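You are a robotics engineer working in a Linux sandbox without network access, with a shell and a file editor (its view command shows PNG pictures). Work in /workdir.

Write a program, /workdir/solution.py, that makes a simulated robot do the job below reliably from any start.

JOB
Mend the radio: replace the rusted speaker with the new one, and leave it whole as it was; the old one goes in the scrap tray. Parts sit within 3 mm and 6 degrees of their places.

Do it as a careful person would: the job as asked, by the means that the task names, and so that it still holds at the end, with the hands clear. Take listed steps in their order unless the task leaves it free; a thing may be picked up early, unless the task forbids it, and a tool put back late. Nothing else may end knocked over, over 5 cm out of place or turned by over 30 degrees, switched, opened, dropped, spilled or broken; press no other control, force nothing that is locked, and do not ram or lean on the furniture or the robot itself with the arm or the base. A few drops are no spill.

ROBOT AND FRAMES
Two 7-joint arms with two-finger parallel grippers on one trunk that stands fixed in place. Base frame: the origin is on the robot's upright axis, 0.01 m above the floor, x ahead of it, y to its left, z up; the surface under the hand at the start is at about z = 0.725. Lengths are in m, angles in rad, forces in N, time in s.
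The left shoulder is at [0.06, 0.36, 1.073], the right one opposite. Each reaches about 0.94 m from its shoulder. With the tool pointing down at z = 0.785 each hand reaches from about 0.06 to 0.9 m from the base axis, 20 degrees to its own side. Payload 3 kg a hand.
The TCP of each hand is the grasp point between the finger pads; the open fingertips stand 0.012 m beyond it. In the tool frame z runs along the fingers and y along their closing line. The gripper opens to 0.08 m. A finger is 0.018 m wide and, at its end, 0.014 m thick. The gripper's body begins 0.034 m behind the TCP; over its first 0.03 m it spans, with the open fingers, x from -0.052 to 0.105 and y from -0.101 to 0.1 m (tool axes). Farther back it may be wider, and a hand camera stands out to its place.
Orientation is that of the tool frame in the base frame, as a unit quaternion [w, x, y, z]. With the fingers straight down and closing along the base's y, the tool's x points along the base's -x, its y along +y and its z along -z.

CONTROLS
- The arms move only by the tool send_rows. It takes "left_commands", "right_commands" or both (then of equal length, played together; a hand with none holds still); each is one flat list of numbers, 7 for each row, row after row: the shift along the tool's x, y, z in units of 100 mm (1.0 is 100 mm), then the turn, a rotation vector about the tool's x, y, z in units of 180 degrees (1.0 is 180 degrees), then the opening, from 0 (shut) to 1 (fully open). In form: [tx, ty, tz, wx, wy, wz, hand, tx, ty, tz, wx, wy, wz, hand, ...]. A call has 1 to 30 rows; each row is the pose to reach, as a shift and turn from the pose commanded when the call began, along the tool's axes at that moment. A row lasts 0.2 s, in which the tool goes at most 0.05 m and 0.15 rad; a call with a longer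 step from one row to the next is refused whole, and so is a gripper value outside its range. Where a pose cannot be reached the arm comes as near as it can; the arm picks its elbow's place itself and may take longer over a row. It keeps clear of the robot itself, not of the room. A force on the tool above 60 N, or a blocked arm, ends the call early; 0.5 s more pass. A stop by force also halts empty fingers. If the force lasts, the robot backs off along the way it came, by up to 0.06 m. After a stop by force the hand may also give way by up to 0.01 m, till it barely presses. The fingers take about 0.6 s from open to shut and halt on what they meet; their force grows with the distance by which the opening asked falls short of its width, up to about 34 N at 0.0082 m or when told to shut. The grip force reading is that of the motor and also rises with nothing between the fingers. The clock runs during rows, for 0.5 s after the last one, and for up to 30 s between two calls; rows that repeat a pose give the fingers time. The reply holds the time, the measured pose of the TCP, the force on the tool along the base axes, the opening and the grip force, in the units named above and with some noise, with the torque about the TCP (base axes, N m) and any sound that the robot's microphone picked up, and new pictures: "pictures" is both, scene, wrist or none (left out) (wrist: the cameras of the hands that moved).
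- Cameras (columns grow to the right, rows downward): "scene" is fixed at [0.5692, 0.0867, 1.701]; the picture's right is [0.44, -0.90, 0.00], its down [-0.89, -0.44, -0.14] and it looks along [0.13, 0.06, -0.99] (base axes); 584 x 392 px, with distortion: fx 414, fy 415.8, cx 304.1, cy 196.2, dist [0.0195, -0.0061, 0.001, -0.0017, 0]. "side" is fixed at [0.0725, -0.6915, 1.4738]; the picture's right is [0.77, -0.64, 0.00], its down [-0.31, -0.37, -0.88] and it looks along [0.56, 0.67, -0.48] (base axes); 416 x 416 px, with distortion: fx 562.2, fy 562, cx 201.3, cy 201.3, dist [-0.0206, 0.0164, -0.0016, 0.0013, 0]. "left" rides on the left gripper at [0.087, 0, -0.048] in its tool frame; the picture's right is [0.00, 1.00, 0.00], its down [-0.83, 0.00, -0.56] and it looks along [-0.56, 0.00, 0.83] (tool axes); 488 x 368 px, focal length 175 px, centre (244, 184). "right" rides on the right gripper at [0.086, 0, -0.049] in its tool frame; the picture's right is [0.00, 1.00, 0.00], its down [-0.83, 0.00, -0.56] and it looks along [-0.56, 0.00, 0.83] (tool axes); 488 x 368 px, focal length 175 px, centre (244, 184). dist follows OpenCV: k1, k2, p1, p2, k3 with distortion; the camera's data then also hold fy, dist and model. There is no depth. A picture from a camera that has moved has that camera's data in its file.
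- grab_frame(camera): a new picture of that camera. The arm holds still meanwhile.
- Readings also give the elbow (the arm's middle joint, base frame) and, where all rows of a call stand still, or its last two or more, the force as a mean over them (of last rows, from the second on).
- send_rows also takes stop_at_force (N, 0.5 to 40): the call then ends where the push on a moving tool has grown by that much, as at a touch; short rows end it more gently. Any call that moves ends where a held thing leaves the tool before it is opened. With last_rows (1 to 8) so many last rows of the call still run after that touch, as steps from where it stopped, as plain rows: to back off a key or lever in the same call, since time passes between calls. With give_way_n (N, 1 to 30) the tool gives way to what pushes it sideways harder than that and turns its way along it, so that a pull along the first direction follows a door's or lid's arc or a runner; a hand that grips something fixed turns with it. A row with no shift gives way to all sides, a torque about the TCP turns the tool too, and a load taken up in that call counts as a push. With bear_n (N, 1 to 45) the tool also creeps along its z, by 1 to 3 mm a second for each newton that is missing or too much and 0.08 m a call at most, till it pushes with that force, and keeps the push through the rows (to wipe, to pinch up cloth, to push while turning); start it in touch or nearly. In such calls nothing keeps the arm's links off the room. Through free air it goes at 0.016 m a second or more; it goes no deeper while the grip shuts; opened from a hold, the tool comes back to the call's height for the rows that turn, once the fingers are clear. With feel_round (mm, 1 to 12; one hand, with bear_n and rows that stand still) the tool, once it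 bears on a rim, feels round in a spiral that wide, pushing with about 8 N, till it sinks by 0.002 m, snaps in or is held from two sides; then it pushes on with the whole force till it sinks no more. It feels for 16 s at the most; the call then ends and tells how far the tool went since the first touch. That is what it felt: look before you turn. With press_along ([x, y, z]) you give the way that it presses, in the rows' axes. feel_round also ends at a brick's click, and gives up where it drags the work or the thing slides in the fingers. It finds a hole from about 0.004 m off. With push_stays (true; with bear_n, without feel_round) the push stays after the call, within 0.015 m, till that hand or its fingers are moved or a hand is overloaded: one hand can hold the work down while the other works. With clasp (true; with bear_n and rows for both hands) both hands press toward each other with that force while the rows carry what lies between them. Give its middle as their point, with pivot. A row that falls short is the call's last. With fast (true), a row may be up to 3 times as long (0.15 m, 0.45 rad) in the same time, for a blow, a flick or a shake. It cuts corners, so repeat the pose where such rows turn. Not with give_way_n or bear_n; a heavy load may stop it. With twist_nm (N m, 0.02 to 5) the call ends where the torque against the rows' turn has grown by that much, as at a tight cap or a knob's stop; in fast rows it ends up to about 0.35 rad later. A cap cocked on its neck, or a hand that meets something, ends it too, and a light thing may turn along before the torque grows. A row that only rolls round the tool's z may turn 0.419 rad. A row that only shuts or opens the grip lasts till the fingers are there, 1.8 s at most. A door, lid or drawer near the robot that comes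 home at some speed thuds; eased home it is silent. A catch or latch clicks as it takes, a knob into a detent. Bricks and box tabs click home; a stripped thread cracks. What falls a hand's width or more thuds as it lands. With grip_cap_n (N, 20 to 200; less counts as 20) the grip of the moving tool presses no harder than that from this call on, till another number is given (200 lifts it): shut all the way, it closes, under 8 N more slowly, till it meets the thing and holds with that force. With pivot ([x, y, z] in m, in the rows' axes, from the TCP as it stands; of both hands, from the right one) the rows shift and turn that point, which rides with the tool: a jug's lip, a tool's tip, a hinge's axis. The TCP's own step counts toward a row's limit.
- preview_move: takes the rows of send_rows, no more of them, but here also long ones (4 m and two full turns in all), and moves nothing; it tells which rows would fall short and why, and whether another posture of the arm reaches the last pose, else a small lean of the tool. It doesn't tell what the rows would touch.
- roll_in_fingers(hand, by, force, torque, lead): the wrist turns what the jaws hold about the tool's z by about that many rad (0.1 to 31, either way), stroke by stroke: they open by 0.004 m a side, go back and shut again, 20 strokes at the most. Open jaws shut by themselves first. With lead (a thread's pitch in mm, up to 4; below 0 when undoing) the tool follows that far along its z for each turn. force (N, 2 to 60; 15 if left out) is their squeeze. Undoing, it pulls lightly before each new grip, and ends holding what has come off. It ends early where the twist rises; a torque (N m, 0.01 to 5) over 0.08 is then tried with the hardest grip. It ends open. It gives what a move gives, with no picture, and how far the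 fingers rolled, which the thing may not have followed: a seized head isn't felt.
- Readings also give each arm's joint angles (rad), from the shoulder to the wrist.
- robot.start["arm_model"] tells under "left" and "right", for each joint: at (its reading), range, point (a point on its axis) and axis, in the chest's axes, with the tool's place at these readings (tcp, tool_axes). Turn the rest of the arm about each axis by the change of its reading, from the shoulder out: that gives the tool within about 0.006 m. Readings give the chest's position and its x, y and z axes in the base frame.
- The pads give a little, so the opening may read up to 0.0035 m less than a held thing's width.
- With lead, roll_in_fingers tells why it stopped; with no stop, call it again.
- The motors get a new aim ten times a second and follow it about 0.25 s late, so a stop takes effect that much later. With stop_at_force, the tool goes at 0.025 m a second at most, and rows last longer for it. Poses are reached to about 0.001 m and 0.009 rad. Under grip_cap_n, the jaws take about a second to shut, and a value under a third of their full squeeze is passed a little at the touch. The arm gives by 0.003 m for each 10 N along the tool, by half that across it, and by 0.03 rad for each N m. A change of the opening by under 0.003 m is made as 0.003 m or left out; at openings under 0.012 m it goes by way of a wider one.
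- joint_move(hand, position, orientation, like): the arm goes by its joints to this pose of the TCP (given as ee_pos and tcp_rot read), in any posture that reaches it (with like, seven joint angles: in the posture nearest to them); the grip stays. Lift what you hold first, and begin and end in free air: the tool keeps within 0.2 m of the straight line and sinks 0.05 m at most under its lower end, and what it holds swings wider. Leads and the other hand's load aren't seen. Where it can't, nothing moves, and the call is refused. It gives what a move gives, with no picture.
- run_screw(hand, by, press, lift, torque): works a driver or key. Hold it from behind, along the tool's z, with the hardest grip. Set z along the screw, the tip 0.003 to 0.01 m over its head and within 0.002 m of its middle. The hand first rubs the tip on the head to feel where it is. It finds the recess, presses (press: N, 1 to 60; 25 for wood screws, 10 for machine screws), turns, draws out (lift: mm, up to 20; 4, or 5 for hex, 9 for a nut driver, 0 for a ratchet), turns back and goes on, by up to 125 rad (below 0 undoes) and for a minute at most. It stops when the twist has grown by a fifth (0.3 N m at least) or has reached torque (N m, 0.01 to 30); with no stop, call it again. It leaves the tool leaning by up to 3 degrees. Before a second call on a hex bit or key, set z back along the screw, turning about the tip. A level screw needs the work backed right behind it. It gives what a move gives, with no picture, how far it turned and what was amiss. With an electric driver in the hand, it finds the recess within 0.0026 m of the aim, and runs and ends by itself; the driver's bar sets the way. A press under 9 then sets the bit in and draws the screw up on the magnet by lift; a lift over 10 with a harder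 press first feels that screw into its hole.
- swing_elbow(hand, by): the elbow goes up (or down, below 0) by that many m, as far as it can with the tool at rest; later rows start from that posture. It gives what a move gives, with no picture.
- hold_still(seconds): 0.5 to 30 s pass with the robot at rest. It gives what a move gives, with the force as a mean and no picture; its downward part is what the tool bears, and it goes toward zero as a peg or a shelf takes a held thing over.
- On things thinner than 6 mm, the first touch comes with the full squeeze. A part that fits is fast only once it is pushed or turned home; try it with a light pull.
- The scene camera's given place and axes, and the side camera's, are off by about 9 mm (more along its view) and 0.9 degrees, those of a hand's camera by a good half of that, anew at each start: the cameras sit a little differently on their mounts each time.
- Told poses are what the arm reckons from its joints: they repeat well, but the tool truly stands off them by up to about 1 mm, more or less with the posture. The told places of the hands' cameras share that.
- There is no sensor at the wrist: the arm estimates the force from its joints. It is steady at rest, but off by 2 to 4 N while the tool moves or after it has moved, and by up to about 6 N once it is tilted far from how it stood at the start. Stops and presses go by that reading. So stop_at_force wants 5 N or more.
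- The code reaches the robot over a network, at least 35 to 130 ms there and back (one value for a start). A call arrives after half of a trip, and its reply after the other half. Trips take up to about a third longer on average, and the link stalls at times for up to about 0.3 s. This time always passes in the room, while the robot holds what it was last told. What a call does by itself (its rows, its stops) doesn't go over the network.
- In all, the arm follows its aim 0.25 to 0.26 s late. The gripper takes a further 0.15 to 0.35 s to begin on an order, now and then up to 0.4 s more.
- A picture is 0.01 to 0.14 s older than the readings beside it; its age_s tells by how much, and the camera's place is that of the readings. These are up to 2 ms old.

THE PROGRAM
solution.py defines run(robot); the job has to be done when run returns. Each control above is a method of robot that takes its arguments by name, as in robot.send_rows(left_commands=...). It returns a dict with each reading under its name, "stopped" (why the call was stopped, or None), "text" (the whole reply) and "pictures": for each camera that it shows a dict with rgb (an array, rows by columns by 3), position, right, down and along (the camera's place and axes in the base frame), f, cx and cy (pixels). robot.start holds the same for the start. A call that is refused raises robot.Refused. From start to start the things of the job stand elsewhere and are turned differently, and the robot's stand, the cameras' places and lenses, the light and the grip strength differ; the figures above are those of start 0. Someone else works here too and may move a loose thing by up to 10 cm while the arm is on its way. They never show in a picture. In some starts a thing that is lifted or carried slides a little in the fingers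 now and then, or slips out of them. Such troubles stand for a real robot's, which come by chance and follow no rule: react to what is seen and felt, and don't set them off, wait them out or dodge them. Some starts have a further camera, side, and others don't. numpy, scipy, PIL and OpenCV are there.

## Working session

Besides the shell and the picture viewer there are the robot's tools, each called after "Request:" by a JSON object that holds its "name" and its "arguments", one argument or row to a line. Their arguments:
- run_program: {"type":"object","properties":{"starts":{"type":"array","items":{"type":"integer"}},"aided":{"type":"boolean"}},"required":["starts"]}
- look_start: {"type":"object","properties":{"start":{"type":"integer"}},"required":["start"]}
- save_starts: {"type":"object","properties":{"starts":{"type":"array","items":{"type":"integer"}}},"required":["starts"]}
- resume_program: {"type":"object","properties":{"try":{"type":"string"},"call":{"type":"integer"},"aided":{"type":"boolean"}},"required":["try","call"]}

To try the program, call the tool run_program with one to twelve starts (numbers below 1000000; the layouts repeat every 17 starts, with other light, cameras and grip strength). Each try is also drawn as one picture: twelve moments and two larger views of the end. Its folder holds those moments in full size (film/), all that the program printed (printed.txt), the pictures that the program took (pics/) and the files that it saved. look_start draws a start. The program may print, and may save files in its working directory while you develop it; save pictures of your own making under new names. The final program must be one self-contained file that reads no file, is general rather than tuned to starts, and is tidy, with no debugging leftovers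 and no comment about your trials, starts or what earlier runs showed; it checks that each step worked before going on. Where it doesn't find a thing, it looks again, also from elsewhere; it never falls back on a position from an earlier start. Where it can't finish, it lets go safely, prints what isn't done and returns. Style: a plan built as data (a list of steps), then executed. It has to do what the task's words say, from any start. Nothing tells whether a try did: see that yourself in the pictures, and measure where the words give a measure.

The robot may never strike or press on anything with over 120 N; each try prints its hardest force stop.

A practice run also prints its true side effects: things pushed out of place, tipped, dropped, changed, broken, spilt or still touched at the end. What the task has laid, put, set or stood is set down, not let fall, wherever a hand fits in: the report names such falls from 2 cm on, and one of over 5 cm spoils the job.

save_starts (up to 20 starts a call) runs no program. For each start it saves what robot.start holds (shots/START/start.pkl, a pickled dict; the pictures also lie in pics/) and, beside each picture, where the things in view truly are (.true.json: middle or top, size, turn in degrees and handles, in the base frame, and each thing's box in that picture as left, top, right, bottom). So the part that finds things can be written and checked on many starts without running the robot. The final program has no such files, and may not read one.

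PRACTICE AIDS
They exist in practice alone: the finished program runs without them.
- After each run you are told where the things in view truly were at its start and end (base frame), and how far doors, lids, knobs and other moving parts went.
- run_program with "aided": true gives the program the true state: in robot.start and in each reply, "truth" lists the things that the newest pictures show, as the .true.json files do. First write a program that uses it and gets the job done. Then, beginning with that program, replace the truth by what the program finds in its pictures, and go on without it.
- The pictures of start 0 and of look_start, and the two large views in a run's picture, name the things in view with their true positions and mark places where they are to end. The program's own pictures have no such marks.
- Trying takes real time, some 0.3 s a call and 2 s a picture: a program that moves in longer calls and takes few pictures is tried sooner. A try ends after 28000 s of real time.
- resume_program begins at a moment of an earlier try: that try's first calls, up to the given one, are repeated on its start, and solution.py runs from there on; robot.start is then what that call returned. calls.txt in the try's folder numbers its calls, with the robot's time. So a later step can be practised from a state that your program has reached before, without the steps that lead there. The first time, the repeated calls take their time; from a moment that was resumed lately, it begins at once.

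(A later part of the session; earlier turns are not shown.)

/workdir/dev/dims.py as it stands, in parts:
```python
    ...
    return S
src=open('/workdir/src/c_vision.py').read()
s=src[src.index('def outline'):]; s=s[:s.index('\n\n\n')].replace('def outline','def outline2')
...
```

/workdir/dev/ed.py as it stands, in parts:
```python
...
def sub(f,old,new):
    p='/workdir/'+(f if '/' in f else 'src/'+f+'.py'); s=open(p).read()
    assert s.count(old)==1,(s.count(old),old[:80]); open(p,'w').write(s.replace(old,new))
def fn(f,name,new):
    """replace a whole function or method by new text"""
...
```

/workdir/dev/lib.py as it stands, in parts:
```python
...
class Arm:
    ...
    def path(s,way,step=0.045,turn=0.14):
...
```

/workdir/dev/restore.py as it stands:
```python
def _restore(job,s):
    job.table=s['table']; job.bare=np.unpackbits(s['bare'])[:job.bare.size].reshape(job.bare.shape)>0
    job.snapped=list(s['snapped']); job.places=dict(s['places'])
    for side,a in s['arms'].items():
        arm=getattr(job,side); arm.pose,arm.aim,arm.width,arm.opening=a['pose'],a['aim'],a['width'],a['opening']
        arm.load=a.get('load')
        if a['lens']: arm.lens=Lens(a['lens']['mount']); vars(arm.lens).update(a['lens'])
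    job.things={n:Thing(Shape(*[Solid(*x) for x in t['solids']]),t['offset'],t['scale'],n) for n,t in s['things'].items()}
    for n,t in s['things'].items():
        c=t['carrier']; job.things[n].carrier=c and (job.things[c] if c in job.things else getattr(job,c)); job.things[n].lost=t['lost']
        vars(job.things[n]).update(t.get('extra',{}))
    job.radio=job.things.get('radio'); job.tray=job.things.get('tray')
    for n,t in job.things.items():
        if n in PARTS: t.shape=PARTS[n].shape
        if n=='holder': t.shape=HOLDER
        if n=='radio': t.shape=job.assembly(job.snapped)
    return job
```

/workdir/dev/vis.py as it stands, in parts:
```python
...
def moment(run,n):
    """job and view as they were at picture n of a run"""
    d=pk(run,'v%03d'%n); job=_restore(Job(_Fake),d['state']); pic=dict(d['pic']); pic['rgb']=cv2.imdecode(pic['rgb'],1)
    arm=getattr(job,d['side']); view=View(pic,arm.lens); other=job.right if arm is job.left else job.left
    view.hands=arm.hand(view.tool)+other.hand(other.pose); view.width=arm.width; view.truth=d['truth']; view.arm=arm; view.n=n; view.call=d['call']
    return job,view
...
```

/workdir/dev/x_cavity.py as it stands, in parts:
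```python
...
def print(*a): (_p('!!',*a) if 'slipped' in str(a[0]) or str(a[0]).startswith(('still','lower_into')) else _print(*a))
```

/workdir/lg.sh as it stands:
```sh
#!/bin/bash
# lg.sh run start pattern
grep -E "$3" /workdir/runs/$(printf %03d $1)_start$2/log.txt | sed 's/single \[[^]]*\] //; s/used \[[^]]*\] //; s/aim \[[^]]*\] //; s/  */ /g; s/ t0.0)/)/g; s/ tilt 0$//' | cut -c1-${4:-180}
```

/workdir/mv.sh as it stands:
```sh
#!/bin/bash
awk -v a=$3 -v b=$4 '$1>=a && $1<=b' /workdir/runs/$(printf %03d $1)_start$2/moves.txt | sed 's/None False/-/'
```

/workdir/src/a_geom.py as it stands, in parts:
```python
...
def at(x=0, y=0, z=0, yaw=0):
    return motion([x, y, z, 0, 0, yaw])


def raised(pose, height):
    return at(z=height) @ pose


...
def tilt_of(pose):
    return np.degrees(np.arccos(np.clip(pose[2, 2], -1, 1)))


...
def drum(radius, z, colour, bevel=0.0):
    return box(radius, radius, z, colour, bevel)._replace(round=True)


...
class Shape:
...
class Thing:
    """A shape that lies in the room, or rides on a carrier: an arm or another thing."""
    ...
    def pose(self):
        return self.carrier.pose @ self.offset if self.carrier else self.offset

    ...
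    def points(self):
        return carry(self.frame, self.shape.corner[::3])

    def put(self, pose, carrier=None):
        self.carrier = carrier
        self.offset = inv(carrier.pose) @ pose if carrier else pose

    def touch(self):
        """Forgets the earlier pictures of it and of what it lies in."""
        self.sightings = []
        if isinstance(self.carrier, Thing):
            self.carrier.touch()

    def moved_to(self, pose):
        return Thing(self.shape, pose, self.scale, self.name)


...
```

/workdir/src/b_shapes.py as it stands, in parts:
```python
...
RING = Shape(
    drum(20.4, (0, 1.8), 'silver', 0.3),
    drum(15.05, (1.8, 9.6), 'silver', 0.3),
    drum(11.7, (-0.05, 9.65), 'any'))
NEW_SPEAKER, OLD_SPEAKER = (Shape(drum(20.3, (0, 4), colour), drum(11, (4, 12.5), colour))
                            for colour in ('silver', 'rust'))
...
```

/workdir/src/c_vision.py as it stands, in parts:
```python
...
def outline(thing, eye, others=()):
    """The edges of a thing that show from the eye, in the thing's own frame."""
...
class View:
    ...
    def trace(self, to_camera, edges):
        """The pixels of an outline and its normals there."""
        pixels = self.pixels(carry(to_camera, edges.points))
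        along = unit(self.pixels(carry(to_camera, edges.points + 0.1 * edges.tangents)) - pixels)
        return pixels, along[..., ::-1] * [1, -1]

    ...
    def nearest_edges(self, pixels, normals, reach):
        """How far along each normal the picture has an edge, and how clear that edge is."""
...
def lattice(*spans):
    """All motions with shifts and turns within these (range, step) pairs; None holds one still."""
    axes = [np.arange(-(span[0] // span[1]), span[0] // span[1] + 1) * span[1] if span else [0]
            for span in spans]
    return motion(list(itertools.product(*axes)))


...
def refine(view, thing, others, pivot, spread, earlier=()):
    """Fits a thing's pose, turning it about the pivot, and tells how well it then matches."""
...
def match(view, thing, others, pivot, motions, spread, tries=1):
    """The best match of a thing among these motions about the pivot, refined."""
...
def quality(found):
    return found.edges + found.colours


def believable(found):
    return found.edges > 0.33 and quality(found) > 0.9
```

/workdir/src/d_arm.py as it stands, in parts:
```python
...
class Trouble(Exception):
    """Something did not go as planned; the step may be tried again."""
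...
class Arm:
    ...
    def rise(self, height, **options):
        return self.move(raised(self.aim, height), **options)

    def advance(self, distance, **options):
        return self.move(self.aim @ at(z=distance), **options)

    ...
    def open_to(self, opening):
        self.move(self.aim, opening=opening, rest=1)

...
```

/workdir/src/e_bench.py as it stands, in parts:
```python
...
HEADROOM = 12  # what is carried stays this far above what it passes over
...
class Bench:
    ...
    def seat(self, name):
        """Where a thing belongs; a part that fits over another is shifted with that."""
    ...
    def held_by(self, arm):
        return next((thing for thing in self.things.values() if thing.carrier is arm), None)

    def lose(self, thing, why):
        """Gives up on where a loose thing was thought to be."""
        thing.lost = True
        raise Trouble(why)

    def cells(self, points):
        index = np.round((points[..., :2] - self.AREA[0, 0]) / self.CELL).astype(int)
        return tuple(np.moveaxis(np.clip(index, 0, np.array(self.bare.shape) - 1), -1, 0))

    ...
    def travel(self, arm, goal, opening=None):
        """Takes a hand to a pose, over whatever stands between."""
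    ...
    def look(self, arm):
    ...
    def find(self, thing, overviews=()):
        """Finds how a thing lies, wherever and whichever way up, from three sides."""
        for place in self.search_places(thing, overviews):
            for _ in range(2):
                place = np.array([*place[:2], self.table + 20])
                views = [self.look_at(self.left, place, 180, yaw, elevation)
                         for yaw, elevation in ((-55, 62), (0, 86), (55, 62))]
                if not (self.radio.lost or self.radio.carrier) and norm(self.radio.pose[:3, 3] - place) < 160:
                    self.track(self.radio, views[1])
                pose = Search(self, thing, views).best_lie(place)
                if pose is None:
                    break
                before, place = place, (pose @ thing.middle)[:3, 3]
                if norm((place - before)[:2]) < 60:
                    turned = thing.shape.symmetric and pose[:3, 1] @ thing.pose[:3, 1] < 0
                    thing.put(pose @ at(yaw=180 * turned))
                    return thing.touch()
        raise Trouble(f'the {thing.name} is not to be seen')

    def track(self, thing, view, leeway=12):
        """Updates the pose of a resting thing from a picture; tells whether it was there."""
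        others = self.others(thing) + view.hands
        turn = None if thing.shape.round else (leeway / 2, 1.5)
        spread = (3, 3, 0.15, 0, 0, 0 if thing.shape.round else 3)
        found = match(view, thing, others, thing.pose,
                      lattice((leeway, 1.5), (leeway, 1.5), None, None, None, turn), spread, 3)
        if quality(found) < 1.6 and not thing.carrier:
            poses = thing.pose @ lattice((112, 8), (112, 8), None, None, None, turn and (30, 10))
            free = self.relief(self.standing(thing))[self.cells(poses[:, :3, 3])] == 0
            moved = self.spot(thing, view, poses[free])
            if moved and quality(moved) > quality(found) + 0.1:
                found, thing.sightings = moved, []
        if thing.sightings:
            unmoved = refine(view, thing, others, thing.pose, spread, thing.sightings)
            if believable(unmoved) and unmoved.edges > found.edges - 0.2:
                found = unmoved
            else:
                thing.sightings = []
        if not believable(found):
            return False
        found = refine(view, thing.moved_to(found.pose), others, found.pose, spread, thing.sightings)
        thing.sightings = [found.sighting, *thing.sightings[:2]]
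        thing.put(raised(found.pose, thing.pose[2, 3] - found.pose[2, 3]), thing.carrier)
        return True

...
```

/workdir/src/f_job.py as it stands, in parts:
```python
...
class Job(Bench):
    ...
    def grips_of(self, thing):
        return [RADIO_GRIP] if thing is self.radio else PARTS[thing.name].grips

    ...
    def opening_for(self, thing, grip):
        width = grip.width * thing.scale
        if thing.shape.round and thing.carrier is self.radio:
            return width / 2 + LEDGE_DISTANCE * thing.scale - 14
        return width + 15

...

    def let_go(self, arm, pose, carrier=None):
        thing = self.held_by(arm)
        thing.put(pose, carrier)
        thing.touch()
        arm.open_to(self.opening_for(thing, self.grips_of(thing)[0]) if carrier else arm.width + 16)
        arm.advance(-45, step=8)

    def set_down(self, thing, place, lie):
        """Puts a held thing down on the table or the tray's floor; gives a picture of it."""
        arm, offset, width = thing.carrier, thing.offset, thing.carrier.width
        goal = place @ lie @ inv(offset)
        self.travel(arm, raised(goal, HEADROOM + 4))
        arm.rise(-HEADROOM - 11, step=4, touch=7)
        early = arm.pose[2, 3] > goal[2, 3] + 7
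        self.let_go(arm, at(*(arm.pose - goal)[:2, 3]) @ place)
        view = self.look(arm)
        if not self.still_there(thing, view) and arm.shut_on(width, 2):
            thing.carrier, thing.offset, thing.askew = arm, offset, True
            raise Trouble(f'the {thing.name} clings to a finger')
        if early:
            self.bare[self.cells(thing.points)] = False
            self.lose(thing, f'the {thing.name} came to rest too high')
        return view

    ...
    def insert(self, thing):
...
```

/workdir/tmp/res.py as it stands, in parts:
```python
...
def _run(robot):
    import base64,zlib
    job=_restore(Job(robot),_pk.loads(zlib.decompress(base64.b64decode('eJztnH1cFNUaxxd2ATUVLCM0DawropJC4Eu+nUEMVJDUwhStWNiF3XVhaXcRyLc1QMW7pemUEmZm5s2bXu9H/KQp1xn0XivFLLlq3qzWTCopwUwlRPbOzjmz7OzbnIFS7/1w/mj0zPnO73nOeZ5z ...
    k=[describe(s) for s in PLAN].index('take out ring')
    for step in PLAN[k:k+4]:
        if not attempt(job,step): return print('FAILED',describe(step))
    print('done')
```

```bash
cd /workdir; cat tmp/cl.py; cat dev/check.py; cat dev/ed.py; cat dev/raw.py; df -h /workdir | tail -1; du -sh runs; free -m
```

```text
import glob,re,numpy as np,collections
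res=collections.defaultdict(list)
for f in sorted(glob.glob('runs/0[2-4]*/log.txt')):
    cur=None
    for l in open(f):
        m=re.search(r'let_go (.*?) \((\S+) (\S+) (\S+)',l)
        if m: cur=[m.group(1),np.array([float(m.group(k)) for k in (2,3)]),'in' if 'lower_into' in prev else 'table']
        elif cur:
            m=re.search(r'track v\d+ %s \w+ \((\S+) (\S+) .*TRUE d\[([^]]*)\]'%cur[0],l)
            if m:
                d=np.array(m.group(3).split(),float); p=np.array([float(m.group(1)),float(m.group(2))])
                res[cur[0],cur[2]].append((f[5:-8].replace('start',''),*(p-d[:2]-cur[1]),-d[2])); cur=None
            elif 'STEP' in l or '!!' in l: cur=None
        prev=l
for k,v in sorted(res.items()):
    print(k,len(v),' '.join('%s(%.1f,%.1f,%.0f)'%x for x in v if np.hypot(x[1],x[2])>3.2))
"""Reads the last truth in a run's log pictures is not enough; summarises misses instead."""
import sys,glob,re,numpy as np
for d in sorted(glob.glob('/workdir/runs/%03d_*'%int(sys.argv[1]))):
    t=open(d+'/log.txt').read()
    a=np.array([[float(x) for x in m.split()] for m in re.findall(r'lower_into .* touch at \[([^]]*)\]',t)])
    j=np.array([[float(x) for x in l.split(' j ')[1].split()] for l in open(d+'/moves.txt')])
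    print(d[14:],'touch xy mean',a[:,:2].mean(0).round(2) if len(a) else '','sd',a[:,:2].std(0).round(2) if len(a) else '','settles',sum(map(int,re.findall(r'settle \w+ (\d+)',t))),'j max',np.abs(j).max(0),'j2 min',j[:,1].min())
import re
def sub(f,old,new):
    p='/workdir/'+(f if '/' in f else 'src/'+f+'.py'); s=open(p).read()
    assert s.count(old)==1,(s.count(old),old[:80]); open(p,'w').write(s.replace(old,new))
def fn(f,name,new):
    """replace a whole function or method by new text"""
    p='/workdir/src/'+f+'.py'; L=open(p).read().split('\n')
    idx=[i for i,l in enumerate(L) if re.match(r'\s*def %s\('%name,l)]; assert len(idx)==1,(name,idx)
    i=idx[0]; ind=len(L[i])-len(L[i].lstrip()); j=i+1
    while j<len(L) and (not L[j].strip() or len(L[j])-len(L[j].lstrip())>ind): j+=1
    k=j
    while not L[j-1].strip(): j-=1
    if new.strip(): L[i:j]=new.strip('\n').split('\n')
    else: L[i:k]=[]
    open(p,'w').write('\n'.join(L))
from vis import *
import sys
ims=[]
k=float(sys.argv[1])
for a in sys.argv[2:]:
    r,s,n=map(int,a.split(':')); job,v=moment((r,s),n)
    im=(255*np.clip(v.rgb/230.,0,1)**.75).astype(np.uint8); ims.append(cv2.resize(im,None,fx=k,fy=k,interpolation=cv2.INTER_CUBIC))
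save('/workdir/tmp/a.png',pack(ims,1960))
/dev/vda        252G  5.3G   76G   7% /
3.7G	runs
               total        used        free      shared  buff/cache   available
Mem:            3984         385        3406          13         428        3599
Swap:              0           0           0
```

```bash
cd /workdir; ./mv.sh 48 208 263 270; cd dev; python3 raw.py 2 48:208:51 48:208:52 
```

```text
263 left settle 1 - aim (681.6 65.1 776.4 y-6.0 t0.2) pose (681.5 65.4 775.8 y-6.0 t0.3) F 2 -2 -1.4 w 29.6 j 0.2 0.9 0.3
264 left lower_into 6 7 False aim (681.6 64.9 763.9 y-6.0 t0.2) pose (681.7 64.8 764.9 y-6.0 t0.4) F 0 -1 3.7 w 29.6 j 0.2 0.9 0.3
265 left open_to 2 - aim (681.6 64.8 764.1 y-6.0 t0.3) pose (681.6 64.6 764.5 y-6.0 t0.4) F -0 -1 3.6 w 33.6 j 0.2 0.9 0.3
266 left advance 6 - aim (681.3 64.8 808.7 y-6.0 t0.3) pose (681.2 64.7 807.9 y-6.0 t0.4) F 2 -0 -1.4 w 33.6 j 0.2 0.8 0.3
267 left travel 6 - aim (717.0 98.3 838.7 y-6.1 t20.1) pose (717.0 98.3 838.5 y-6.1 t20.3) F 1 -1 -0.7 w 79.6 j 0.2 1.1 0.3
269 left travel 14 - aim (773.5 559.4 829.0 y-6.2 t0.1) pose (775.1 559.2 829.3 y-6.2 t0.3) F 2 -0 -1.1 w 43.7 j -0.4 0.9 0.2
```

View /workdir/tmp/a.png

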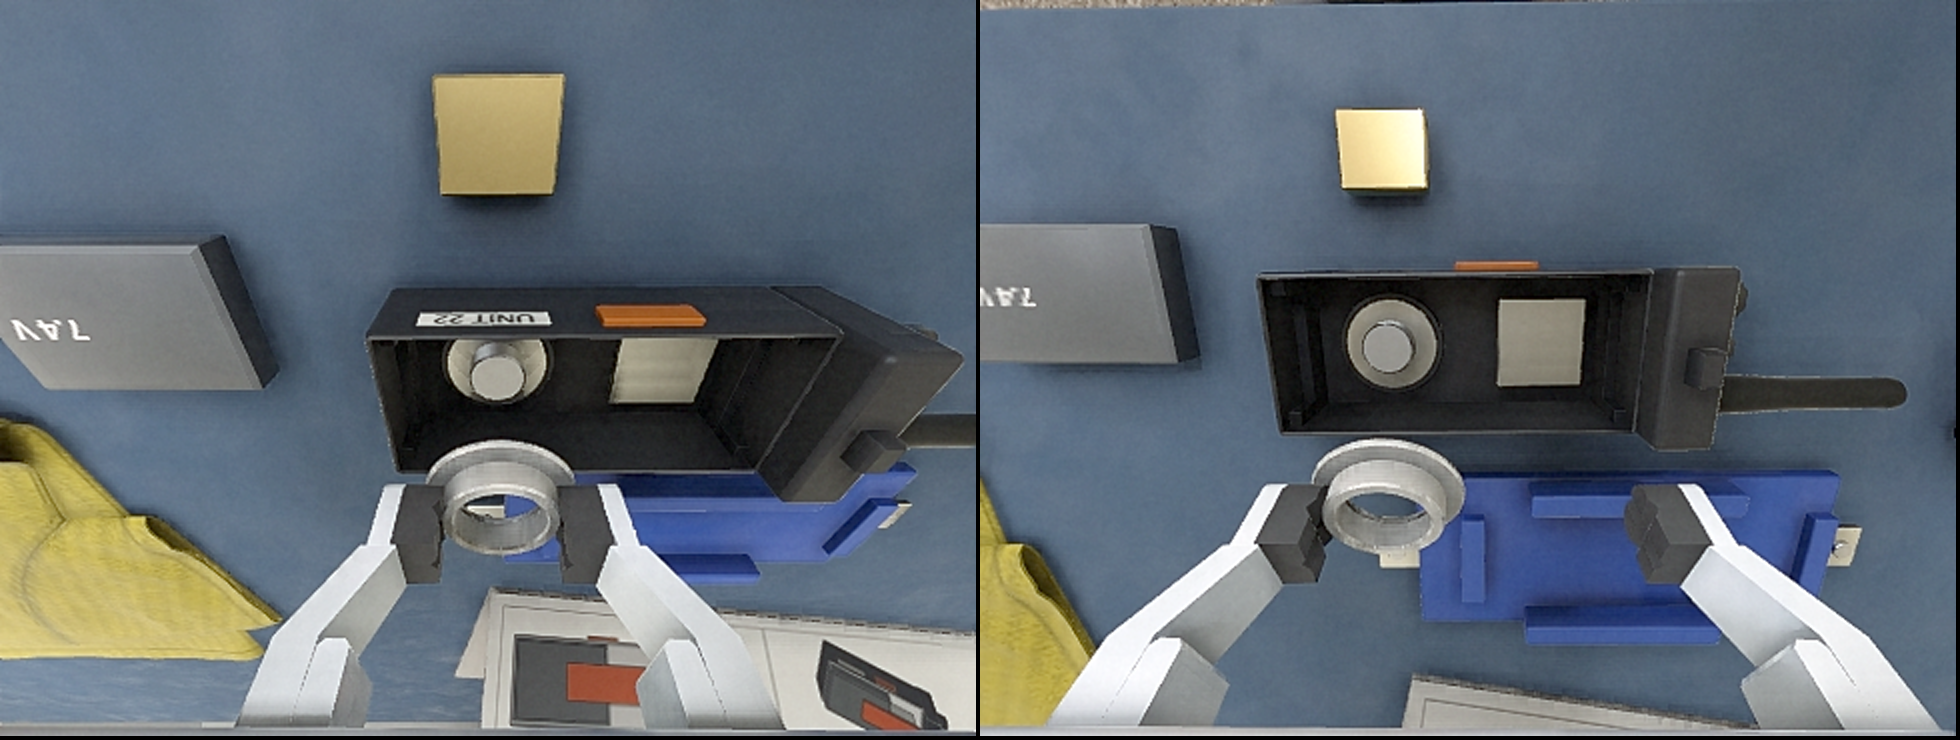

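```bash
cd /workdir/dev; cat > t9.py <<'EOF'
from vis import *
import re
COLLAR=Shape(drum(15.05,(9.55,9.65),'any',0.3))
res=[]
for f in sorted(glob.glob('/workdir/runs/0[3-4]*/log.txt')):
    m=re.search(r'runs/(\d+)_start(\d+)',f); run=(int(m.group(1)),int(m.group(2)))
    step=''
    for l in open(f):
        if 'STEP' in l: step=l
        m=re.search(r'track v(\d+) (ring|new speaker) True',l)
        if not m or 'put in' not in step and 'take out ring' not in step: continue
        try: job,v=moment(run,int(m.group(1)))
        except Exception as e: continue
        ring=job.things['ring']; sp=job.things[m.group(2)]
        if sp.carrier is not job.radio or job.held_by(job.left): continue
        if not job.track(job.radio,v): continue
        if m.group(2)!='ring': ring.put(job.seat('ring'),job.radio)
        ok=job.track(ring,v,3)
        others=job.others(ring)+v.hands
        e=outline(ring,v.eye,others)
        fr=inv(v.camera)@ring.frame
        px,n=v.trace(fr,e); gap,cl=v.nearest_edges(px,n,1.5)
        r=norm(e.points[:,:2],axis=1); z=e.points[:,2]
        sh=lambda k:(cl*(abs(gap)<1.2))[k].mean() if k.any() else -1
        print(run,v.n,step.split('t=')[0][13:],m.group(2),ok,'top %.2f foot %.2f inner %.2f flange %.2f'%(sh((abs(r-15)<1)&(z>5)),sh((abs(r-15)<1)&(z<5)),sh(r<13),sh(r>18)),'both %.2f'%sh(abs(r-15)<1),re.search(r'e\S+ c\S+ TRUE.*',l).group(0)[:40] if 'TRUE' in l else '')
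EOF
python3 t9.py 2>&1 | sort -k4,7 | cut -c1-170 | awk 'NR%1==0' | head -150
```

```text
(31, 104) 50  put in new speaker  new speaker True top 0.14 foot 0.38 inner 0.50 flange 1.00 both 0.21 e0.96 c0.29 TRUE d[ 0.7 -0.6 -0.7] yaw+0
(31, 112) 148  put in new speaker  new speaker True top 0.06 foot 0.04 inner 0.51 flange 1.00 both 0.05 e0.93 c0.65 TRUE d[ 0.8  0.5 -0.1] yaw+0
(35, 104) 50  put in new speaker  new speaker True top 0.16 foot 0.24 inner 0.54 flange 1.00 both 0.18 e0.95 c0.00 TRUE d[-0.3 -0.1 -0.7] yaw+0
(35, 107) 44  put in new speaker  new speaker True top 0.08 foot 0.11 inner 0.33 flange 1.00 both 0.09 e0.93 c0.63 TRUE d[-0.2 -0.6 -0.1] yaw+0
(35, 112) 47  put in new speaker  new speaker True top 0.09 foot 0.13 inner 0.72 flange 1.00 both 0.10 e0.96 c0.56 TRUE d[-0.1  0.6 -0.2] yaw+0
(35, 113) 52  put in new speaker  new speaker True top 0.05 foot 0.18 inner 0.38 flange 1.00 both 0.08 e0.93 c0.74 TRUE d[-0.5 -1.  -0.4] yaw+0
(36, 116) 60  put in new speaker  new speaker True top 0.14 foot 0.17 inner 0.69 flange 1.00 both 0.15 e0.99 c0.63 TRUE d[0.  0.4 0.5] yaw+0.0 
(36, 119) 54  put in new speaker  new speaker True top 0.14 foot 0.18 inner 0.47 flange 1.00 both 0.15 e0.96 c0.39 TRUE d[-0.7 -0.2 -0.7] yaw+0
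(37, 117) 113  put in new speaker  new speaker True top 0.09 foot 0.21 inner 0.57 flange 1.00 both 0.12 e0.91 c0.28 TRUE d[-0.5  0.4 -0.3] yaw+0
(37, 122) 92  put in new speaker  new speaker True top 0.26 foot 0.40 inner 0.82 flange 1.00 both 0.30 
(37, 123) 95  put in new speaker  new speaker True top 0.12 foot 0.20 inner 0.64 flange 1.00 both 0.14 e0.98 c0.45 TRUE d[ 0.  -0.4  0.1] yaw+0
(38, 125) 79  put in new speaker  new speaker True top 0.07 foot 0.05 inner 0.43 flange 1.00 both 0.07 e0.95 c0.52 TRUE d[-0.2 -1.   0. ] yaw+0
(40, 124) 44  put in new speaker  new speaker True top 0.18 foot 0.10 inner 0.90 flange 1.00 both 0.16 e1.00 c0.39 TRUE d[ 0.5 -1.  -0.4] yaw+0
(40, 126) 55  put in new speaker  new speaker True top 0.11 foot 0.27 inner 0.43 flange 1.00 both 0.15 e0.85 c0.64 TRUE d[ 0.3 -0.8  0.4] yaw+0
(40, 130) 47  put in new speaker  new speaker True top 0.09 foot 0.10 inner 0.54 flange 1.00 both 0.09 e0.99 c0.72 TRUE d[-0.1 -0.  -0.6] yaw+0
(47, 117) 11  put in new speaker  new speaker True top 0.10 foot 0.09 inner 0.56 flange 1.00 both 0.10 e0.94 c0.28 TRUE d[-0.1  0.3  0.1] yaw+0
(48, 204) 47  put in new speaker  new speaker True top 0.22 foot 0.18 inner 0.71 flange 1.00 both 0.21 e0.97 c0.05 TRUE d[-0.3  0.3  0.1] yaw+0
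(48, 205) 48  put in new speaker  new speaker True top 0.08 foot 0.11 inner 0.54 flange 1.00 both 0.09 e0.98 c0.36 TRUE d[ 0.1 -0.5 -0.3] yaw+0
(48, 206) 47  put in new speaker  new speaker True top 0.14 foot 0.22 inner 0.78 flange 1.00 both 0.16 e0.99 c0.46 TRUE d[ 0.7 -0.6 -0.3] yaw+0
(48, 207) 47  put in new speaker  new speaker True top 0.21 foot 0.27 inner 0.81 flange 1.00 both 0.23 e0.99 c0.33 TRUE d[-0.8  0.9 -0.7] yaw+0
(48, 208) 47  put in new speaker  new speaker True top 0.18 foot 0.14 inner 0.91 flange 1.00 both 0.17 e0.99 c0.46 TRUE d[ 0.  -1.   0.2] yaw+0
(48, 210) 55  put in new speaker  new speaker True top 0.16 foot 0.21 inner 0.94 flange 1.00 both 0.17 e1.00 c0.44 TRUE d[-0.7  0.5 -0.1] yaw+0
(48, 213) 55  put in new speaker  new speaker True top 0.28 foot 0.07 inner 0.98 flange 1.00 both 0.22 e0.98 c0.43 TRUE d[-0.2 -0.8  0.6] yaw+0
(48, 214) 57  put in new speaker  new speaker True top 0.19 foot 0.15 inner 0.80 flange 1.00 both 0.18 e0.99 c0.73 TRUE d[-0.   0.1  0.2] yaw+0
(48, 215) 47  put in new speaker  new speaker True top 0.04 foot 0.04 inner 0.61 flange 1.00 both 0.04 e0.98 c0.58 TRUE d[ 0.2 -0.8 -0.6] yaw+0
(31, 104) 55  put in ring  ring True top 1.00 foot 0.39 inner 1.00 flange 0.90 both 0.84 e0.92 c0.59 TRUE d[-0.1 -0.2 -0.2] yaw+0
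(31, 112) 153  put in ring  ring True top 0.20 foot 0.25 inner 0.34 flange 0.88 both 0.21 e0.54 c0.41 TRUE d[ -6.1 -19.5  -3.7] ya
(35, 104) 54  put in ring  ring True top 1.00 foot 0.50 inner 1.00 flange 0.90 both 0.86 e0.92 c0.54 TRUE d[-0.7 -0.6 -0.2] yaw+0
(35, 107) 48  put in ring  ring True top 1.00 foot 0.49 inner 0.98 flange 0.82 both 0.87 e0.92 c0.63 TRUE d[-0.2  0.1  0.5] yaw+0
(35, 112) 51  put in ring  ring True top 1.00 foot 0.56 inner 0.99 flange 0.96 both 0.90 e0.96 c0.56 TRUE d[0.1 1.7 0.2] yaw+0.0 
(35, 113) 56  put in ring  ring True top 1.00 foot 0.67 inner 1.00 flange 1.00 both 0.92 e0.98 c0.64 TRUE d[-0.2 -0.4  0.2] yaw+0
(36, 116) 64  put in ring  ring True top 1.00 foot 0.41 inner 1.00 flange 0.99 both 0.87 e0.97 c0.60 TRUE d[-0.3  0.3  0.2] yaw+0
(36, 119) 72  put in ring  ring True top 0.98 foot 0.32 inner 1.00 flange 0.97 both 0.81 e0.94 c0.61 TRUE d[-0.6  1.3 -1.3] yaw+0
(37, 117) 120  put in ring  ring True top 0.89 foot 0.15 inner 1.00 flange 0.67 both 0.69 e0.81 c0.62 TRUE d[-0.1  0.6 -0.8] yaw+0
(37, 122) 102  put in ring  ring True top 1.00 foot 0.34 inner 1.00 flange 0.86 both 0.82 
(37, 123) 99  put in ring  ring True top 1.00 foot 0.42 inner 0.95 flange 0.85 both 0.85 e0.88 c0.63 TRUE d[-0.2 -0.1  0.6] yaw+0
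(38, 125) 101  put in ring  ring True top 1.00 foot 0.76 inner 1.00 flange 0.97 both 0.94 e0.98 c0.57 TRUE d[ 0.  -0.1  0.5] yaw+0
(38, 125) 98  put in ring  ring True top 0.98 foot 0.30 inner 0.98 flange 0.76 both 0.78 e0.89 c0.59 TRUE d[ 0.3 -0.2  0.5] yaw+0
(40, 124) 48  put in ring  ring True top 1.00 foot 0.41 inner 1.00 flange 1.00 both 0.86 e0.96 c0.59 TRUE d[ 0.2 -0.1  0.1] yaw+0
(40, 126) 60  put in ring  ring True top 0.91 foot 0.39 inner 1.00 flange 0.89 both 0.78 e0.89 c0.68 TRUE d[ 0.1 -0.4  1. ] yaw+0
(40, 130) 51  put in ring  ring True top 1.00 foot 0.76 inner 1.00 flange 0.83 both 0.95 e0.94 c0.61 TRUE d[-0.5 -0.2 -0.1] yaw+0
(47, 117) 15  put in ring  ring True top 1.00 foot 0.21 inner 1.00 flange 0.95 both 0.79 e0.93 c0.65 TRUE d[-0.6  0.7 -0.5] yaw+0
(48, 204) 51  put in ring  ring True top 1.00 foot 0.53 inner 1.00 flange 0.90 both 0.87 e0.91 c0.59 TRUE d[-0.6  0.1 -0.5] yaw+0
(48, 205) 52  put in ring  ring True top 1.00 foot 0.63 inner 1.00 flange 0.95 both 0.90 e0.94 c0.62 TRUE d[-0.3 -0.4  0. ] yaw+0
(48, 206) 51  put in ring  ring True top 1.00 foot 0.54 inner 1.00 flange 0.92 both 0.88 e0.91 c0.64 TRUE d[0.2 0.2 0.2] yaw+0.0 
(48, 207) 51  put in ring  ring True top 1.00 foot 0.45 inner 1.00 flange 0.90 both 0.85 e0.94 c0.60 TRUE d[-0.5  0.4 -0.2] yaw+0
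(48, 208) 52  put in ring  ring True top 0.23 foot 0.08 inner 0.92 flange 1.00 both 0.20 e0.79 c0.45 TRUE d[-29.9 -11.7 -74.3] ya
(48, 210) 59  put in ring  ring True top 1.00 foot 0.48 inner 1.00 flange 1.00 both 0.88 e0.97 c0.58 TRUE d[0.2 0.5 0.4] yaw+0.0 
(48, 213) 59  put in ring  ring True top 1.00 foot 0.61 inner 1.00 flange 0.97 both 0.90 e0.96 c0.57 TRUE d[-0.2  0.1  0.1] yaw+0
(48, 214) 61  put in ring  ring True top 1.00 foot 0.17 inner 0.99 flange 0.97 both 0.80 e0.95 c0.62 TRUE d[0.3 0.6 0.6] yaw+0.0 
(48, 215) 51  put in ring  ring True top 1.00 foot 0.38 inner 1.00 flange 1.00 both 0.84 e0.96 c0.57 TRUE d[-0.1  0.1 -0.1] yaw+0
(31, 104) 40  take out ring  ring True top 0.98 foot 0.27 inner 1.00 flange 0.94 both 0.84 e0.94 c0.63 TRUE d[-0.2  0.6 -0.2] yaw+0
(31, 112) 138  take out ring  ring True top 0.94 foot 0.30 inner 0.98 flange 0.89 both 0.80 e0.91 c0.67 TRUE d[0.3 0.8 0.3] yaw+0.0 
(35, 104) 40  take out ring  ring True top 1.00 foot 0.65 inner 1.00 flange 0.97 both 0.93 e0.98 c0.53 TRUE d[-0.3 -0.2 -0.2] yaw+0
(35, 107) 34  take out ring  ring True top 1.00 foot 0.26 inner 1.00 flange 0.95 both 0.84 e0.94 c0.60 TRUE d[0.1 0.2 0.5] yaw+0.0 
(35, 112) 37  take out ring  ring True top 0.94 foot 0.37 inner 0.98 flange 0.94 both 0.82 e0.93 c0.59 TRUE d[0.  1.  0.2] yaw+0.0 
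(35, 113) 42  take out ring  ring True top 0.94 foot 0.52 inner 1.00 flange 0.95 both 0.83 e0.94 c0.61 TRUE d[-0.6 -0.3  0.2] yaw+0
(36, 116) 42  take out ring  ring True top 0.96 foot 0.21 inner 1.00 flange 0.97 both 0.82 e0.95 c0.62 TRUE d[ 0.1 -0.2  0.2] yaw+0
(36, 118) 48  take out ring  ring True top 0.96 foot 0.30 inner 1.00 flange 0.93 both 0.77 e0.91 c0.55 TRUE d[0.4 0.6 1. ] yaw+0.0 
(36, 118) 53  take out ring  ring True top 1.00 foot 0.11 inner 0.98 flange 0.86 both 0.73 e0.89 c0.63 TRUE d[1.1 0.8 1. ] yaw+0.0 
(36, 119) 44  take out ring  ring True top 1.00 foot 0.25 inner 1.00 flange 0.93 both 0.85 e0.94 c0.60 TRUE d[-0.9  0.1 -1.3] yaw+0
(37, 117) 45  take out ring  ring True top 1.00 foot 0.17 inner 0.95 flange 0.85 both 0.81 e0.89 c0.58 TRUE d[-0.3  0.8 -0.8] yaw+0
(37, 118) 46  take out ring  ring True top 0.93 foot 0.48 inner 0.98 flange 0.93 both 0.81 e0.92 c0.58 TRUE d[1.1 0.7 1.1] yaw+0.0 
(37, 122) 75  take out ring  ring True top 1.00 foot 0.51 inner 1.00 flange 0.97 both 0.92 
(37, 123) 48  take out ring  ring True top 1.00 foot 0.31 inner 1.00 flange 0.92 both 0.87 e0.95 c0.65 TRUE d[ 0.5 -0.1  0.6] yaw+0
(37, 123) 53  take out ring  ring True top 0.96 foot 0.29 inner 1.00 flange 0.96 both 0.84 e0.95 c0.68 TRUE d[0.3 0.6 0.6] yaw+0.0 
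(38, 124) 41  take out ring  ring True top 1.00 foot 0.28 inner 1.00 flange 0.98 both 0.85 e0.96 c0.63 TRUE d[0.6 0.4 0.5] yaw+0.0 
(38, 125) 48  take out ring  ring True top 0.96 foot 0.20 inner 1.00 flange 0.92 both 0.79 e0.93 c0.59 TRUE d[ 0.  -0.2  0.5] yaw+0
(39, 126) 46  take out ring  ring True top 1.00 foot 0.07 inner 0.95 flange 0.98 both 0.84 e0.94 c0.64 TRUE d[-0.1 -0.2  1.3] yaw+0
(39, 127) 40  take out ring  ring True top 0.98 foot 0.53 inner 1.00 flange 0.90 both 0.86 e0.94 c0.58 TRUE d[ 0.4 -0.2  0.4] yaw+0
(39, 130) 43  take out ring  ring True top 0.98 foot 0.16 inner 1.00 flange 0.98 both 0.81 e0.95 c0.62 TRUE d[ 0.3 -0.  -0. ] yaw+0
(40, 117) 39  take out ring  ring True top 0.51 foot 0.31 inner 0.50 flange 0.30 both 0.47 e0.47 c0.50 TRUE d[ 2.2  4.8 -3.5] yaw+0
(40, 124) 34  take out ring  ring True top 1.00 foot 0.33 inner 1.00 flange 0.98 both 0.86 e0.96 c0.61 TRUE d[-0.1 -0.6  0.1] yaw+0
(40, 126) 45  take out ring  ring True top 1.00 foot 0.23 inner 1.00 flange 0.90 both 0.85 e0.93 c0.64 TRUE d[ 0.8 -0.2  1. ] yaw+0
(40, 130) 37  take out ring  ring True top 0.98 foot 0.29 inner 1.00 flange 0.96 both 0.86 e0.95 c0.61 TRUE d[ 0.2  0.3 -0.1] yaw+0
(47, 117) 1  take out ring  ring True top 0.96 foot 0.19 inner 1.00 flange 0.90 both 0.75 e0.91 c0.65 TRUE d[ 0.4  0.9 -0.5] yaw+0
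(48, 204) 37  take out ring  ring True top 1.00 foot 0.26 inner 1.00 flange 0.97 both 0.88 e0.96 c0.67 TRUE d[-0.5 -0.1 -0.5] yaw+0
(48, 205) 37  take out ring  ring True top 1.00 foot 0.35 inner 1.00 flange 0.97 both 0.87 e0.97 c0.62 TRUE d[-0.3  0.5  0. ] yaw+0
(48, 206) 37  take out ring  ring True top 1.00 foot 0.30 inner 1.00 flange 0.96 both 0.86 e0.96 c0.62 TRUE d[-0.2  0.   0.2] yaw+0
(48, 207) 37  take out ring  ring True top 1.00 foot 0.42 inner 1.00 flange 0.93 both 0.89 e0.95 c0.55 TRUE d[-0.1  0.6 -0.2] yaw+0
(48, 208) 37  take out ring  ring True top 1.00 foot 0.43 inner 1.00 flange 0.98 both 0.88 e0.96 c0.56 TRUE d[-0.3 -0.7  0.7] yaw+0
(48, 209) 34  take out ring  ring True top 1.00 foot 0.68 inner 1.00 flange 0.93 both 0.94 e0.96 c0.59 TRUE d[-0.7 -0.7 -0.4] yaw+0
(48, 210) 45  take out ring  ring True top 1.00 foot 0.22 inner 1.00 flange 0.90 both 0.84 e0.93 c0.66 TRUE d[-0.2 -0.1  0.4] yaw+0
(48, 211) 37  take out ring  ring True top 1.00 foot 0.62 inner 1.00 flange 0.93 both 0.92 e0.96 c0.64 TRUE d[0.4 0.2 1.3] yaw+0.0 
(48, 213) 45  take out ring  ring True top 0.96 foot 0.56 inner 1.00 flange 0.93 both 0.84 e0.94 c0.56 TRUE d[0.1 0.1 0.1] yaw+0.0 
(48, 214) 37  take out ring  ring True top 1.00 foot 0.49 inner 1.00 flange 0.93 both 0.88 e0.94 c0.60 TRUE d[-0.   0.4  0.6] yaw+0
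(48, 214) 42  take out ring  ring True top 1.00 foot 0.23 inner 1.00 flange 0.93 both 0.80 e0.92 c0.55 TRUE d[-0.3  0.8  0.6] yaw+0
(48, 214) 47  take out ring  ring True top 1.00 foot 0.41 inner 1.00 flange 0.92 both 0.83 e0.94 c0.60 TRUE d[-0.4  0.6  0.6] yaw+0
(48, 215) 37  take out ring  ring True top 1.00 foot 0.09 inner 1.00 flange 0.95 both 0.87 e0.96 c0.60 TRUE d[ 0.3 -0.7 -0.1] yaw+0
```

```bash
cd /workdir; cat > tmp/e.py <<'EOF'
import sys; sys.path.insert(0,'/workdir/dev')
from ed import *
sub('b_shapes','''NEW_SPEAKER, OLD_SPEAKER =''','''COLLAR = Shape(drum(15.05, (9.5, 9.6), 'silver', 0.3))  # the ring's upper edge
NEW_SPEAKER, OLD_SPEAKER =''')
sub('c_vision','''def believable(found):
    return found.edges > 0.33 and quality(found) > 0.9
''','''def believable(found):
    return found.edges > 0.33 and quality(found) > 0.9


def mistaken(view, thing, others):
    """Tells whether what was taken for the upright ring lacks its collar, as a speaker does."""
    if thing.shape is not RING or tilt_of(thing.pose) > 20:
        return False
    collar = Thing(COLLAR, thing.pose, thing.scale)
    return refine(view, collar, others, thing.pose, (0.5, 0.5, 0, 0, 0, 0)).edges < 0.6
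''')
sub('e_bench','''        if not believable(found):
            return False
''','''        if not believable(found) or mistaken(view, thing.moved_to(found.pose), others):
            return False
''')
sub('e_bench','''                if pose is None:
                    break
''','''                if pose is None or all(mistaken(view, thing.moved_to(pose), self.others(thing) + view.hands)
                                       for view in views):
                    break
''')
fn('f_job','let_go','''
    def let_go(self, arm, pose, carrier=None):
        """Leaves a thing at a pose, backs off and feels that the fingers are empty."""
        thing = self.held_by(arm)
        offset = thing.offset
        thing.put(pose, carrier)
        thing.touch()
        arm.open_to(self.opening_for(thing, self.grips_of(thing)[0]) if carrier else arm.width + 16)
        arm.advance(-45, step=8)
        arm.open_to(0)
        if arm.width > 1:
            thing.carrier, thing.offset, thing.askew, arm.load = arm, offset, True, arm.width
            raise Trouble(f'the {thing.name} clings to a finger')
''')
fn('f_job','set_down','''
    def set_down(self, thing, place, lie):
        """Puts a held thing down on the table or the tray's floor; gives a picture of it."""
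        arm, goal = thing.carrier, place @ lie @ inv(thing.offset)
        self.travel(arm, raised(goal, HEADROOM + 4))
        arm.rise(-HEADROOM - 11, step=4, touch=7)
        early = arm.pose[2, 3] > goal[2, 3] + 7
        self.let_go(arm, at(*(arm.pose - goal)[:2, 3]) @ place)
        view = self.look(arm)
        if early:
            self.bare[self.cells(thing.points)] = False
            self.lose(thing, f'the {thing.name} came to rest too high')
        return view
''')
EOF
python3 tmp/e.py; cd dev; cat > t9.py <<'EOF'
from vis import *
import re,collections
res=collections.defaultdict(list)
for f in sorted(glob.glob('/workdir/runs/0[3-4]*/log.txt')):
    m=re.search(r'runs/(\d+)_start(\d+)',f); run=(int(m.group(1)),int(m.group(2)))
    step=''
    for l in open(f):
        if 'STEP' in l: step=l
        m=re.search(r'track v(\d+) (ring|new speaker) True',l)
        if not m: continue
        try: job,v=moment(run,int(m.group(1)))
        except Exception as e: continue
        ring=job.things['ring']; sp=job.things[m.group(2)]
        if job.held_by(job.left): continue
        if sp.carrier and not job.track(job.radio,v): continue
        others=job.others(ring,sp)+v.hands
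        t=ring.moved_to(sp.pose@at(z=(4 if sp.carrier else 0)*(sp is not ring)))
        fd=match(v,t,others,t.pose,lattice((12,1.5),(12,1.5),None,None,None,None),(3,3,.15,0,0,0),3)
        if not believable(fd): continue
        e=refine(v,Thing(COLLAR,fd.pose,t.scale),others,fd.pose,(.5,.5,0,0,0,0)).edges
        res[m.group(2),bool(sp.carrier)].append((round(e,2),run,v.n))
for k,v in res.items(): v.sort(); print(k,len(v),v[:6] if k[0]=='ring' else v[-6:])
EOF
python3 t9.py
```

```text
('new speaker', False) 121 [(np.float64(0.66), (48, 214), 54), (np.float64(0.67), (37, 122), 89), (np.float64(0.67), (47, 117), 8), (np.float64(0.68), (30, 121), 54), (np.float64(0.69), (30, 120), 57), (np.float64(0.79), (48, 214), 15)]
('ring', True) 69 [(np.float64(0.18), (31, 112), 153), (np.float64(0.25), (48, 208), 52), (np.float64(0.79), (40, 117), 39), (np.float64(0.88), (37, 118), 46), (np.float64(0.91), (37, 117), 120), (np.float64(0.92), (40, 126), 60)]
('ring', False) 62 [(np.float64(0.85), (38, 125), 85), (np.float64(0.9), (48, 214), 49), (np.float64(0.92), (37, 117), 114), (np.float64(0.92), (47, 117), 12), (np.float64(0.93), (37, 122), 77), (np.float64(0.94), (35, 113), 53)]
('new speaker', True) 25 [(np.float64(0.33), (47, 117), 11), (np.float64(0.4), (48, 213), 55), (np.float64(0.45), (48, 204), 47), (np.float64(0.47), (48, 205), 48), (np.float64(0.5), (48, 207), 47), (np.float64(0.56), (37, 122), 92)]
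```

```bash
cd /workdir; ./lg.sh 48 215 'limit|POP|lower_into|STEP' 260 | head -50; ./lg.sh 48 214 '.' 170 | sed -n '/take out ring/,/scrap/p'
```

```text
 0 == STEP survey t=0 real 0 cpu 0
 31 == STEP choose places t=48 real 42 cpu 9
 31 == STEP make handy new speaker t=48 real 43 cpu 9
 44 == STEP radio to work place t=71 real 59 cpu 10
 57 == STEP measure again t=94 real 83 cpu 11
 65 == STEP take out clip t=105 real 92 cpu 13
 91 POP clip -5.9
 96 == STEP take out battery t=159 real 138 cpu 14
 120 text: ['stopped in row 1 (left hand): the force on the tool passed its limit at 84 N (the readings are from after the stop); the commanded pose is now the measured one']
 137 POP battery -35.2
 142 == STEP take out chassis t=226 real 276 cpu 15
 169 POP chassis -11.3
 175 == STEP take out can t=294 real 412 cpu 21
 189 == STEP take out board t=316 real 551 cpu 32
 203 == STEP take out ring t=345 real 575 cpu 33
 216 == STEP scrap old speaker t=369 real 594 cpu 34
 231 == STEP put in new speaker t=396 real 616 cpu 34
 246 lower_into new speaker True touch at [ 0.24 -0.5 0.24 0. -0.02 -0.12]
 250 == STEP put in ring t=457 real 1052 cpu 69
 271 lower_into ring True touch at [ 0.32 -0.6 0.03 0.23 0.07 -0.25]
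 275 == STEP put in board t=491 real 1081 cpu 70
 291 lower_into board True touch at [ 0.4 -0.05 0.17 -0.15 -0.16 -0.11]
 295 == STEP put in can t=528 real 1112 cpu 72
 308 lower_into can True touch at [ 0.33 -0.57 -0.19 0.12 -0.04 0.06]
 312 == STEP put in chassis t=556 real 1136 cpu 74
 334 lower_into chassis True touch at [-0.12 -0.2 1.18 -0.08 -0.14 -0.13]
 344 == STEP put in battery t=615 real 1183 cpu 75
 359 lower_into battery True touch at [ 0.29 -0.05 1.53 0.1 -0.06 0.03]
 371 == STEP put in clip t=665 real 1227 cpu 77
 386 lower_into clip True touch at [ 0.35 0.41 1.37 -0.13 0.1 0.25]
 395 == STEP radio to holder t=710 real 1263 cpu 78
 409 !! lower_into radio False touch at [-0.43 -0.08 2.37 -0.97 -0.06 -0.2 ]
 414 lower_into radio True touch at [-0.16 -0.24 0.43 0.32 0.03 0. ]
 418 == STEP clear hands t=750 real 1305 cpu 80
 187 == STEP take out ring t=325 real 292 cpu 17
 189 track v37 radio True (659.6 128.4 725.5 y-2.9) joint [0.1 0.17 0.05] e0.83 c0.78 e0.83 c0.77 TRUE d[-0.1 1.3 0.1] yaw+0.1
 189 track v37 ring True (658.0 99.4 732.1 y-2.9) joint [-0.2 0.36 -0. ] e0.51 c0.55 e0.94 c0.60 TRUE d[-0. 0.4 0.6] yaw+0.0
 196 settle left 5 [ 0.11 -0.38 -0.2 0. 0.11 0. ] spare 144
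 197 still v38 radio True e0.79 c0.62 TRUE d[-0.1 1.3 0.1] yaw+0.1
 198 !! take out ring: a finger met something beside the ring
 205 track v40 radio True (659.0 127.7 725.5 y-3.0) joint [-0.59 -0.73 -0.16] e0.82 c0.80 e0.85 c0.77 TRUE d[-0.6 0.6 0.1] yaw-0.0
 205 lie v41 ring True c1.05 e0.96 g0.18 tilt 0 at [ 1. -29. 10.] alt c0.49 t180 TRUE d[-0.1 0.5 -0.8] yaw+0.0
 205 found ring (658.9 98.5 730.7 y-3.0) TRUE d[-0.1 0.5 -0.8] yaw+0.0
 205 rests ring True True
 205 rests ring True True
 207 track v42 radio True (659.7 128.1 725.5 y-2.8) joint [0.71 0.49 0.22] e0.83 c0.78 e0.85 c0.78 TRUE d[-0.1 1. 0.1] yaw+0.2
 207 track v42 ring True (658.7 98.8 732.1 y-2.8) joint [-1.07 -0.25 -0. ] e0.46 c0.55 e0.92 c0.55 TRUE d[-0.3 0.8 0.6] yaw+0.0
 209 settle left 0 [-0.19 0.09 0.1 0.11 -0. -0.18] spare 144
 210 still v43 radio True e0.77 c0.61 TRUE d[-0.1 1. 0.1] yaw+0.2
 211 !! take out ring: a finger met something beside the ring
 218 track v45 radio True (660.4 127.4 725.5 y-2.4) joint [ 0.68 -0.66 0.38] e0.81 c0.79 e0.81 c0.81 TRUE d[0.2 0.4 0.1] yaw+0.6
 218 lie v46 ring True c1.12 e0.96 g0.19 tilt 0 at [ 0. -29. 10.] alt c0.62 t180 TRUE d[ 0.4 0.3 -0.5] yaw+0.0
 218 found ring (659.4 98.3 731.0 y-2.4) TRUE d[ 0.4 0.3 -0.5] yaw+0.0
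 218 rests ring True True
 218 rests ring True True
 220 track v47 radio True (659.6 128.1 725.5 y-2.9) joint [-0.76 0.61 -0.45] e0.84 c0.78 e0.85 c0.77 TRUE d[-0.1 1. 0.1] yaw+0.1
 220 track v47 ring True (658.6 98.6 732.1 y-2.9) joint [ 0.2 -0.32 -0. ] e0.50 c0.55 e0.94 c0.60 TRUE d[-0.4 0.6 0.6] yaw+0.0
 222 settle left 0 [ 0.14 -0.27 -0.1 0.12 0.11 0.01] spare 143
 223 still v48 radio True e0.71 c0.62 TRUE d[-0.1 1. 0.1] yaw+0.1
 225 grasp ring left (0, 1.8, 30, 0, 0) dw -0.7 off [ 0.13 0.23 -0.54]
 228 let_go ring (660.3 335.7 725.5 y-2.9) held at [-0. 0.03 -0.24 0.12 0. 0.03] push 0.0
 231 still v49 ring True e0.95 c0.93 TRUE d[ 0.3 -0.3 -0. ] yaw+0.0
 231 track v49 ring True (659.6 336.2 725.5 y-2.9) joint [-0.72 0.42 0. ] e0.50 c0.76 e0.96 c0.93 TRUE d[-0.4 0.2 -0. ] yaw+0.0
 231 == STEP scrap old speaker t=411 real 549 cpu 45
```

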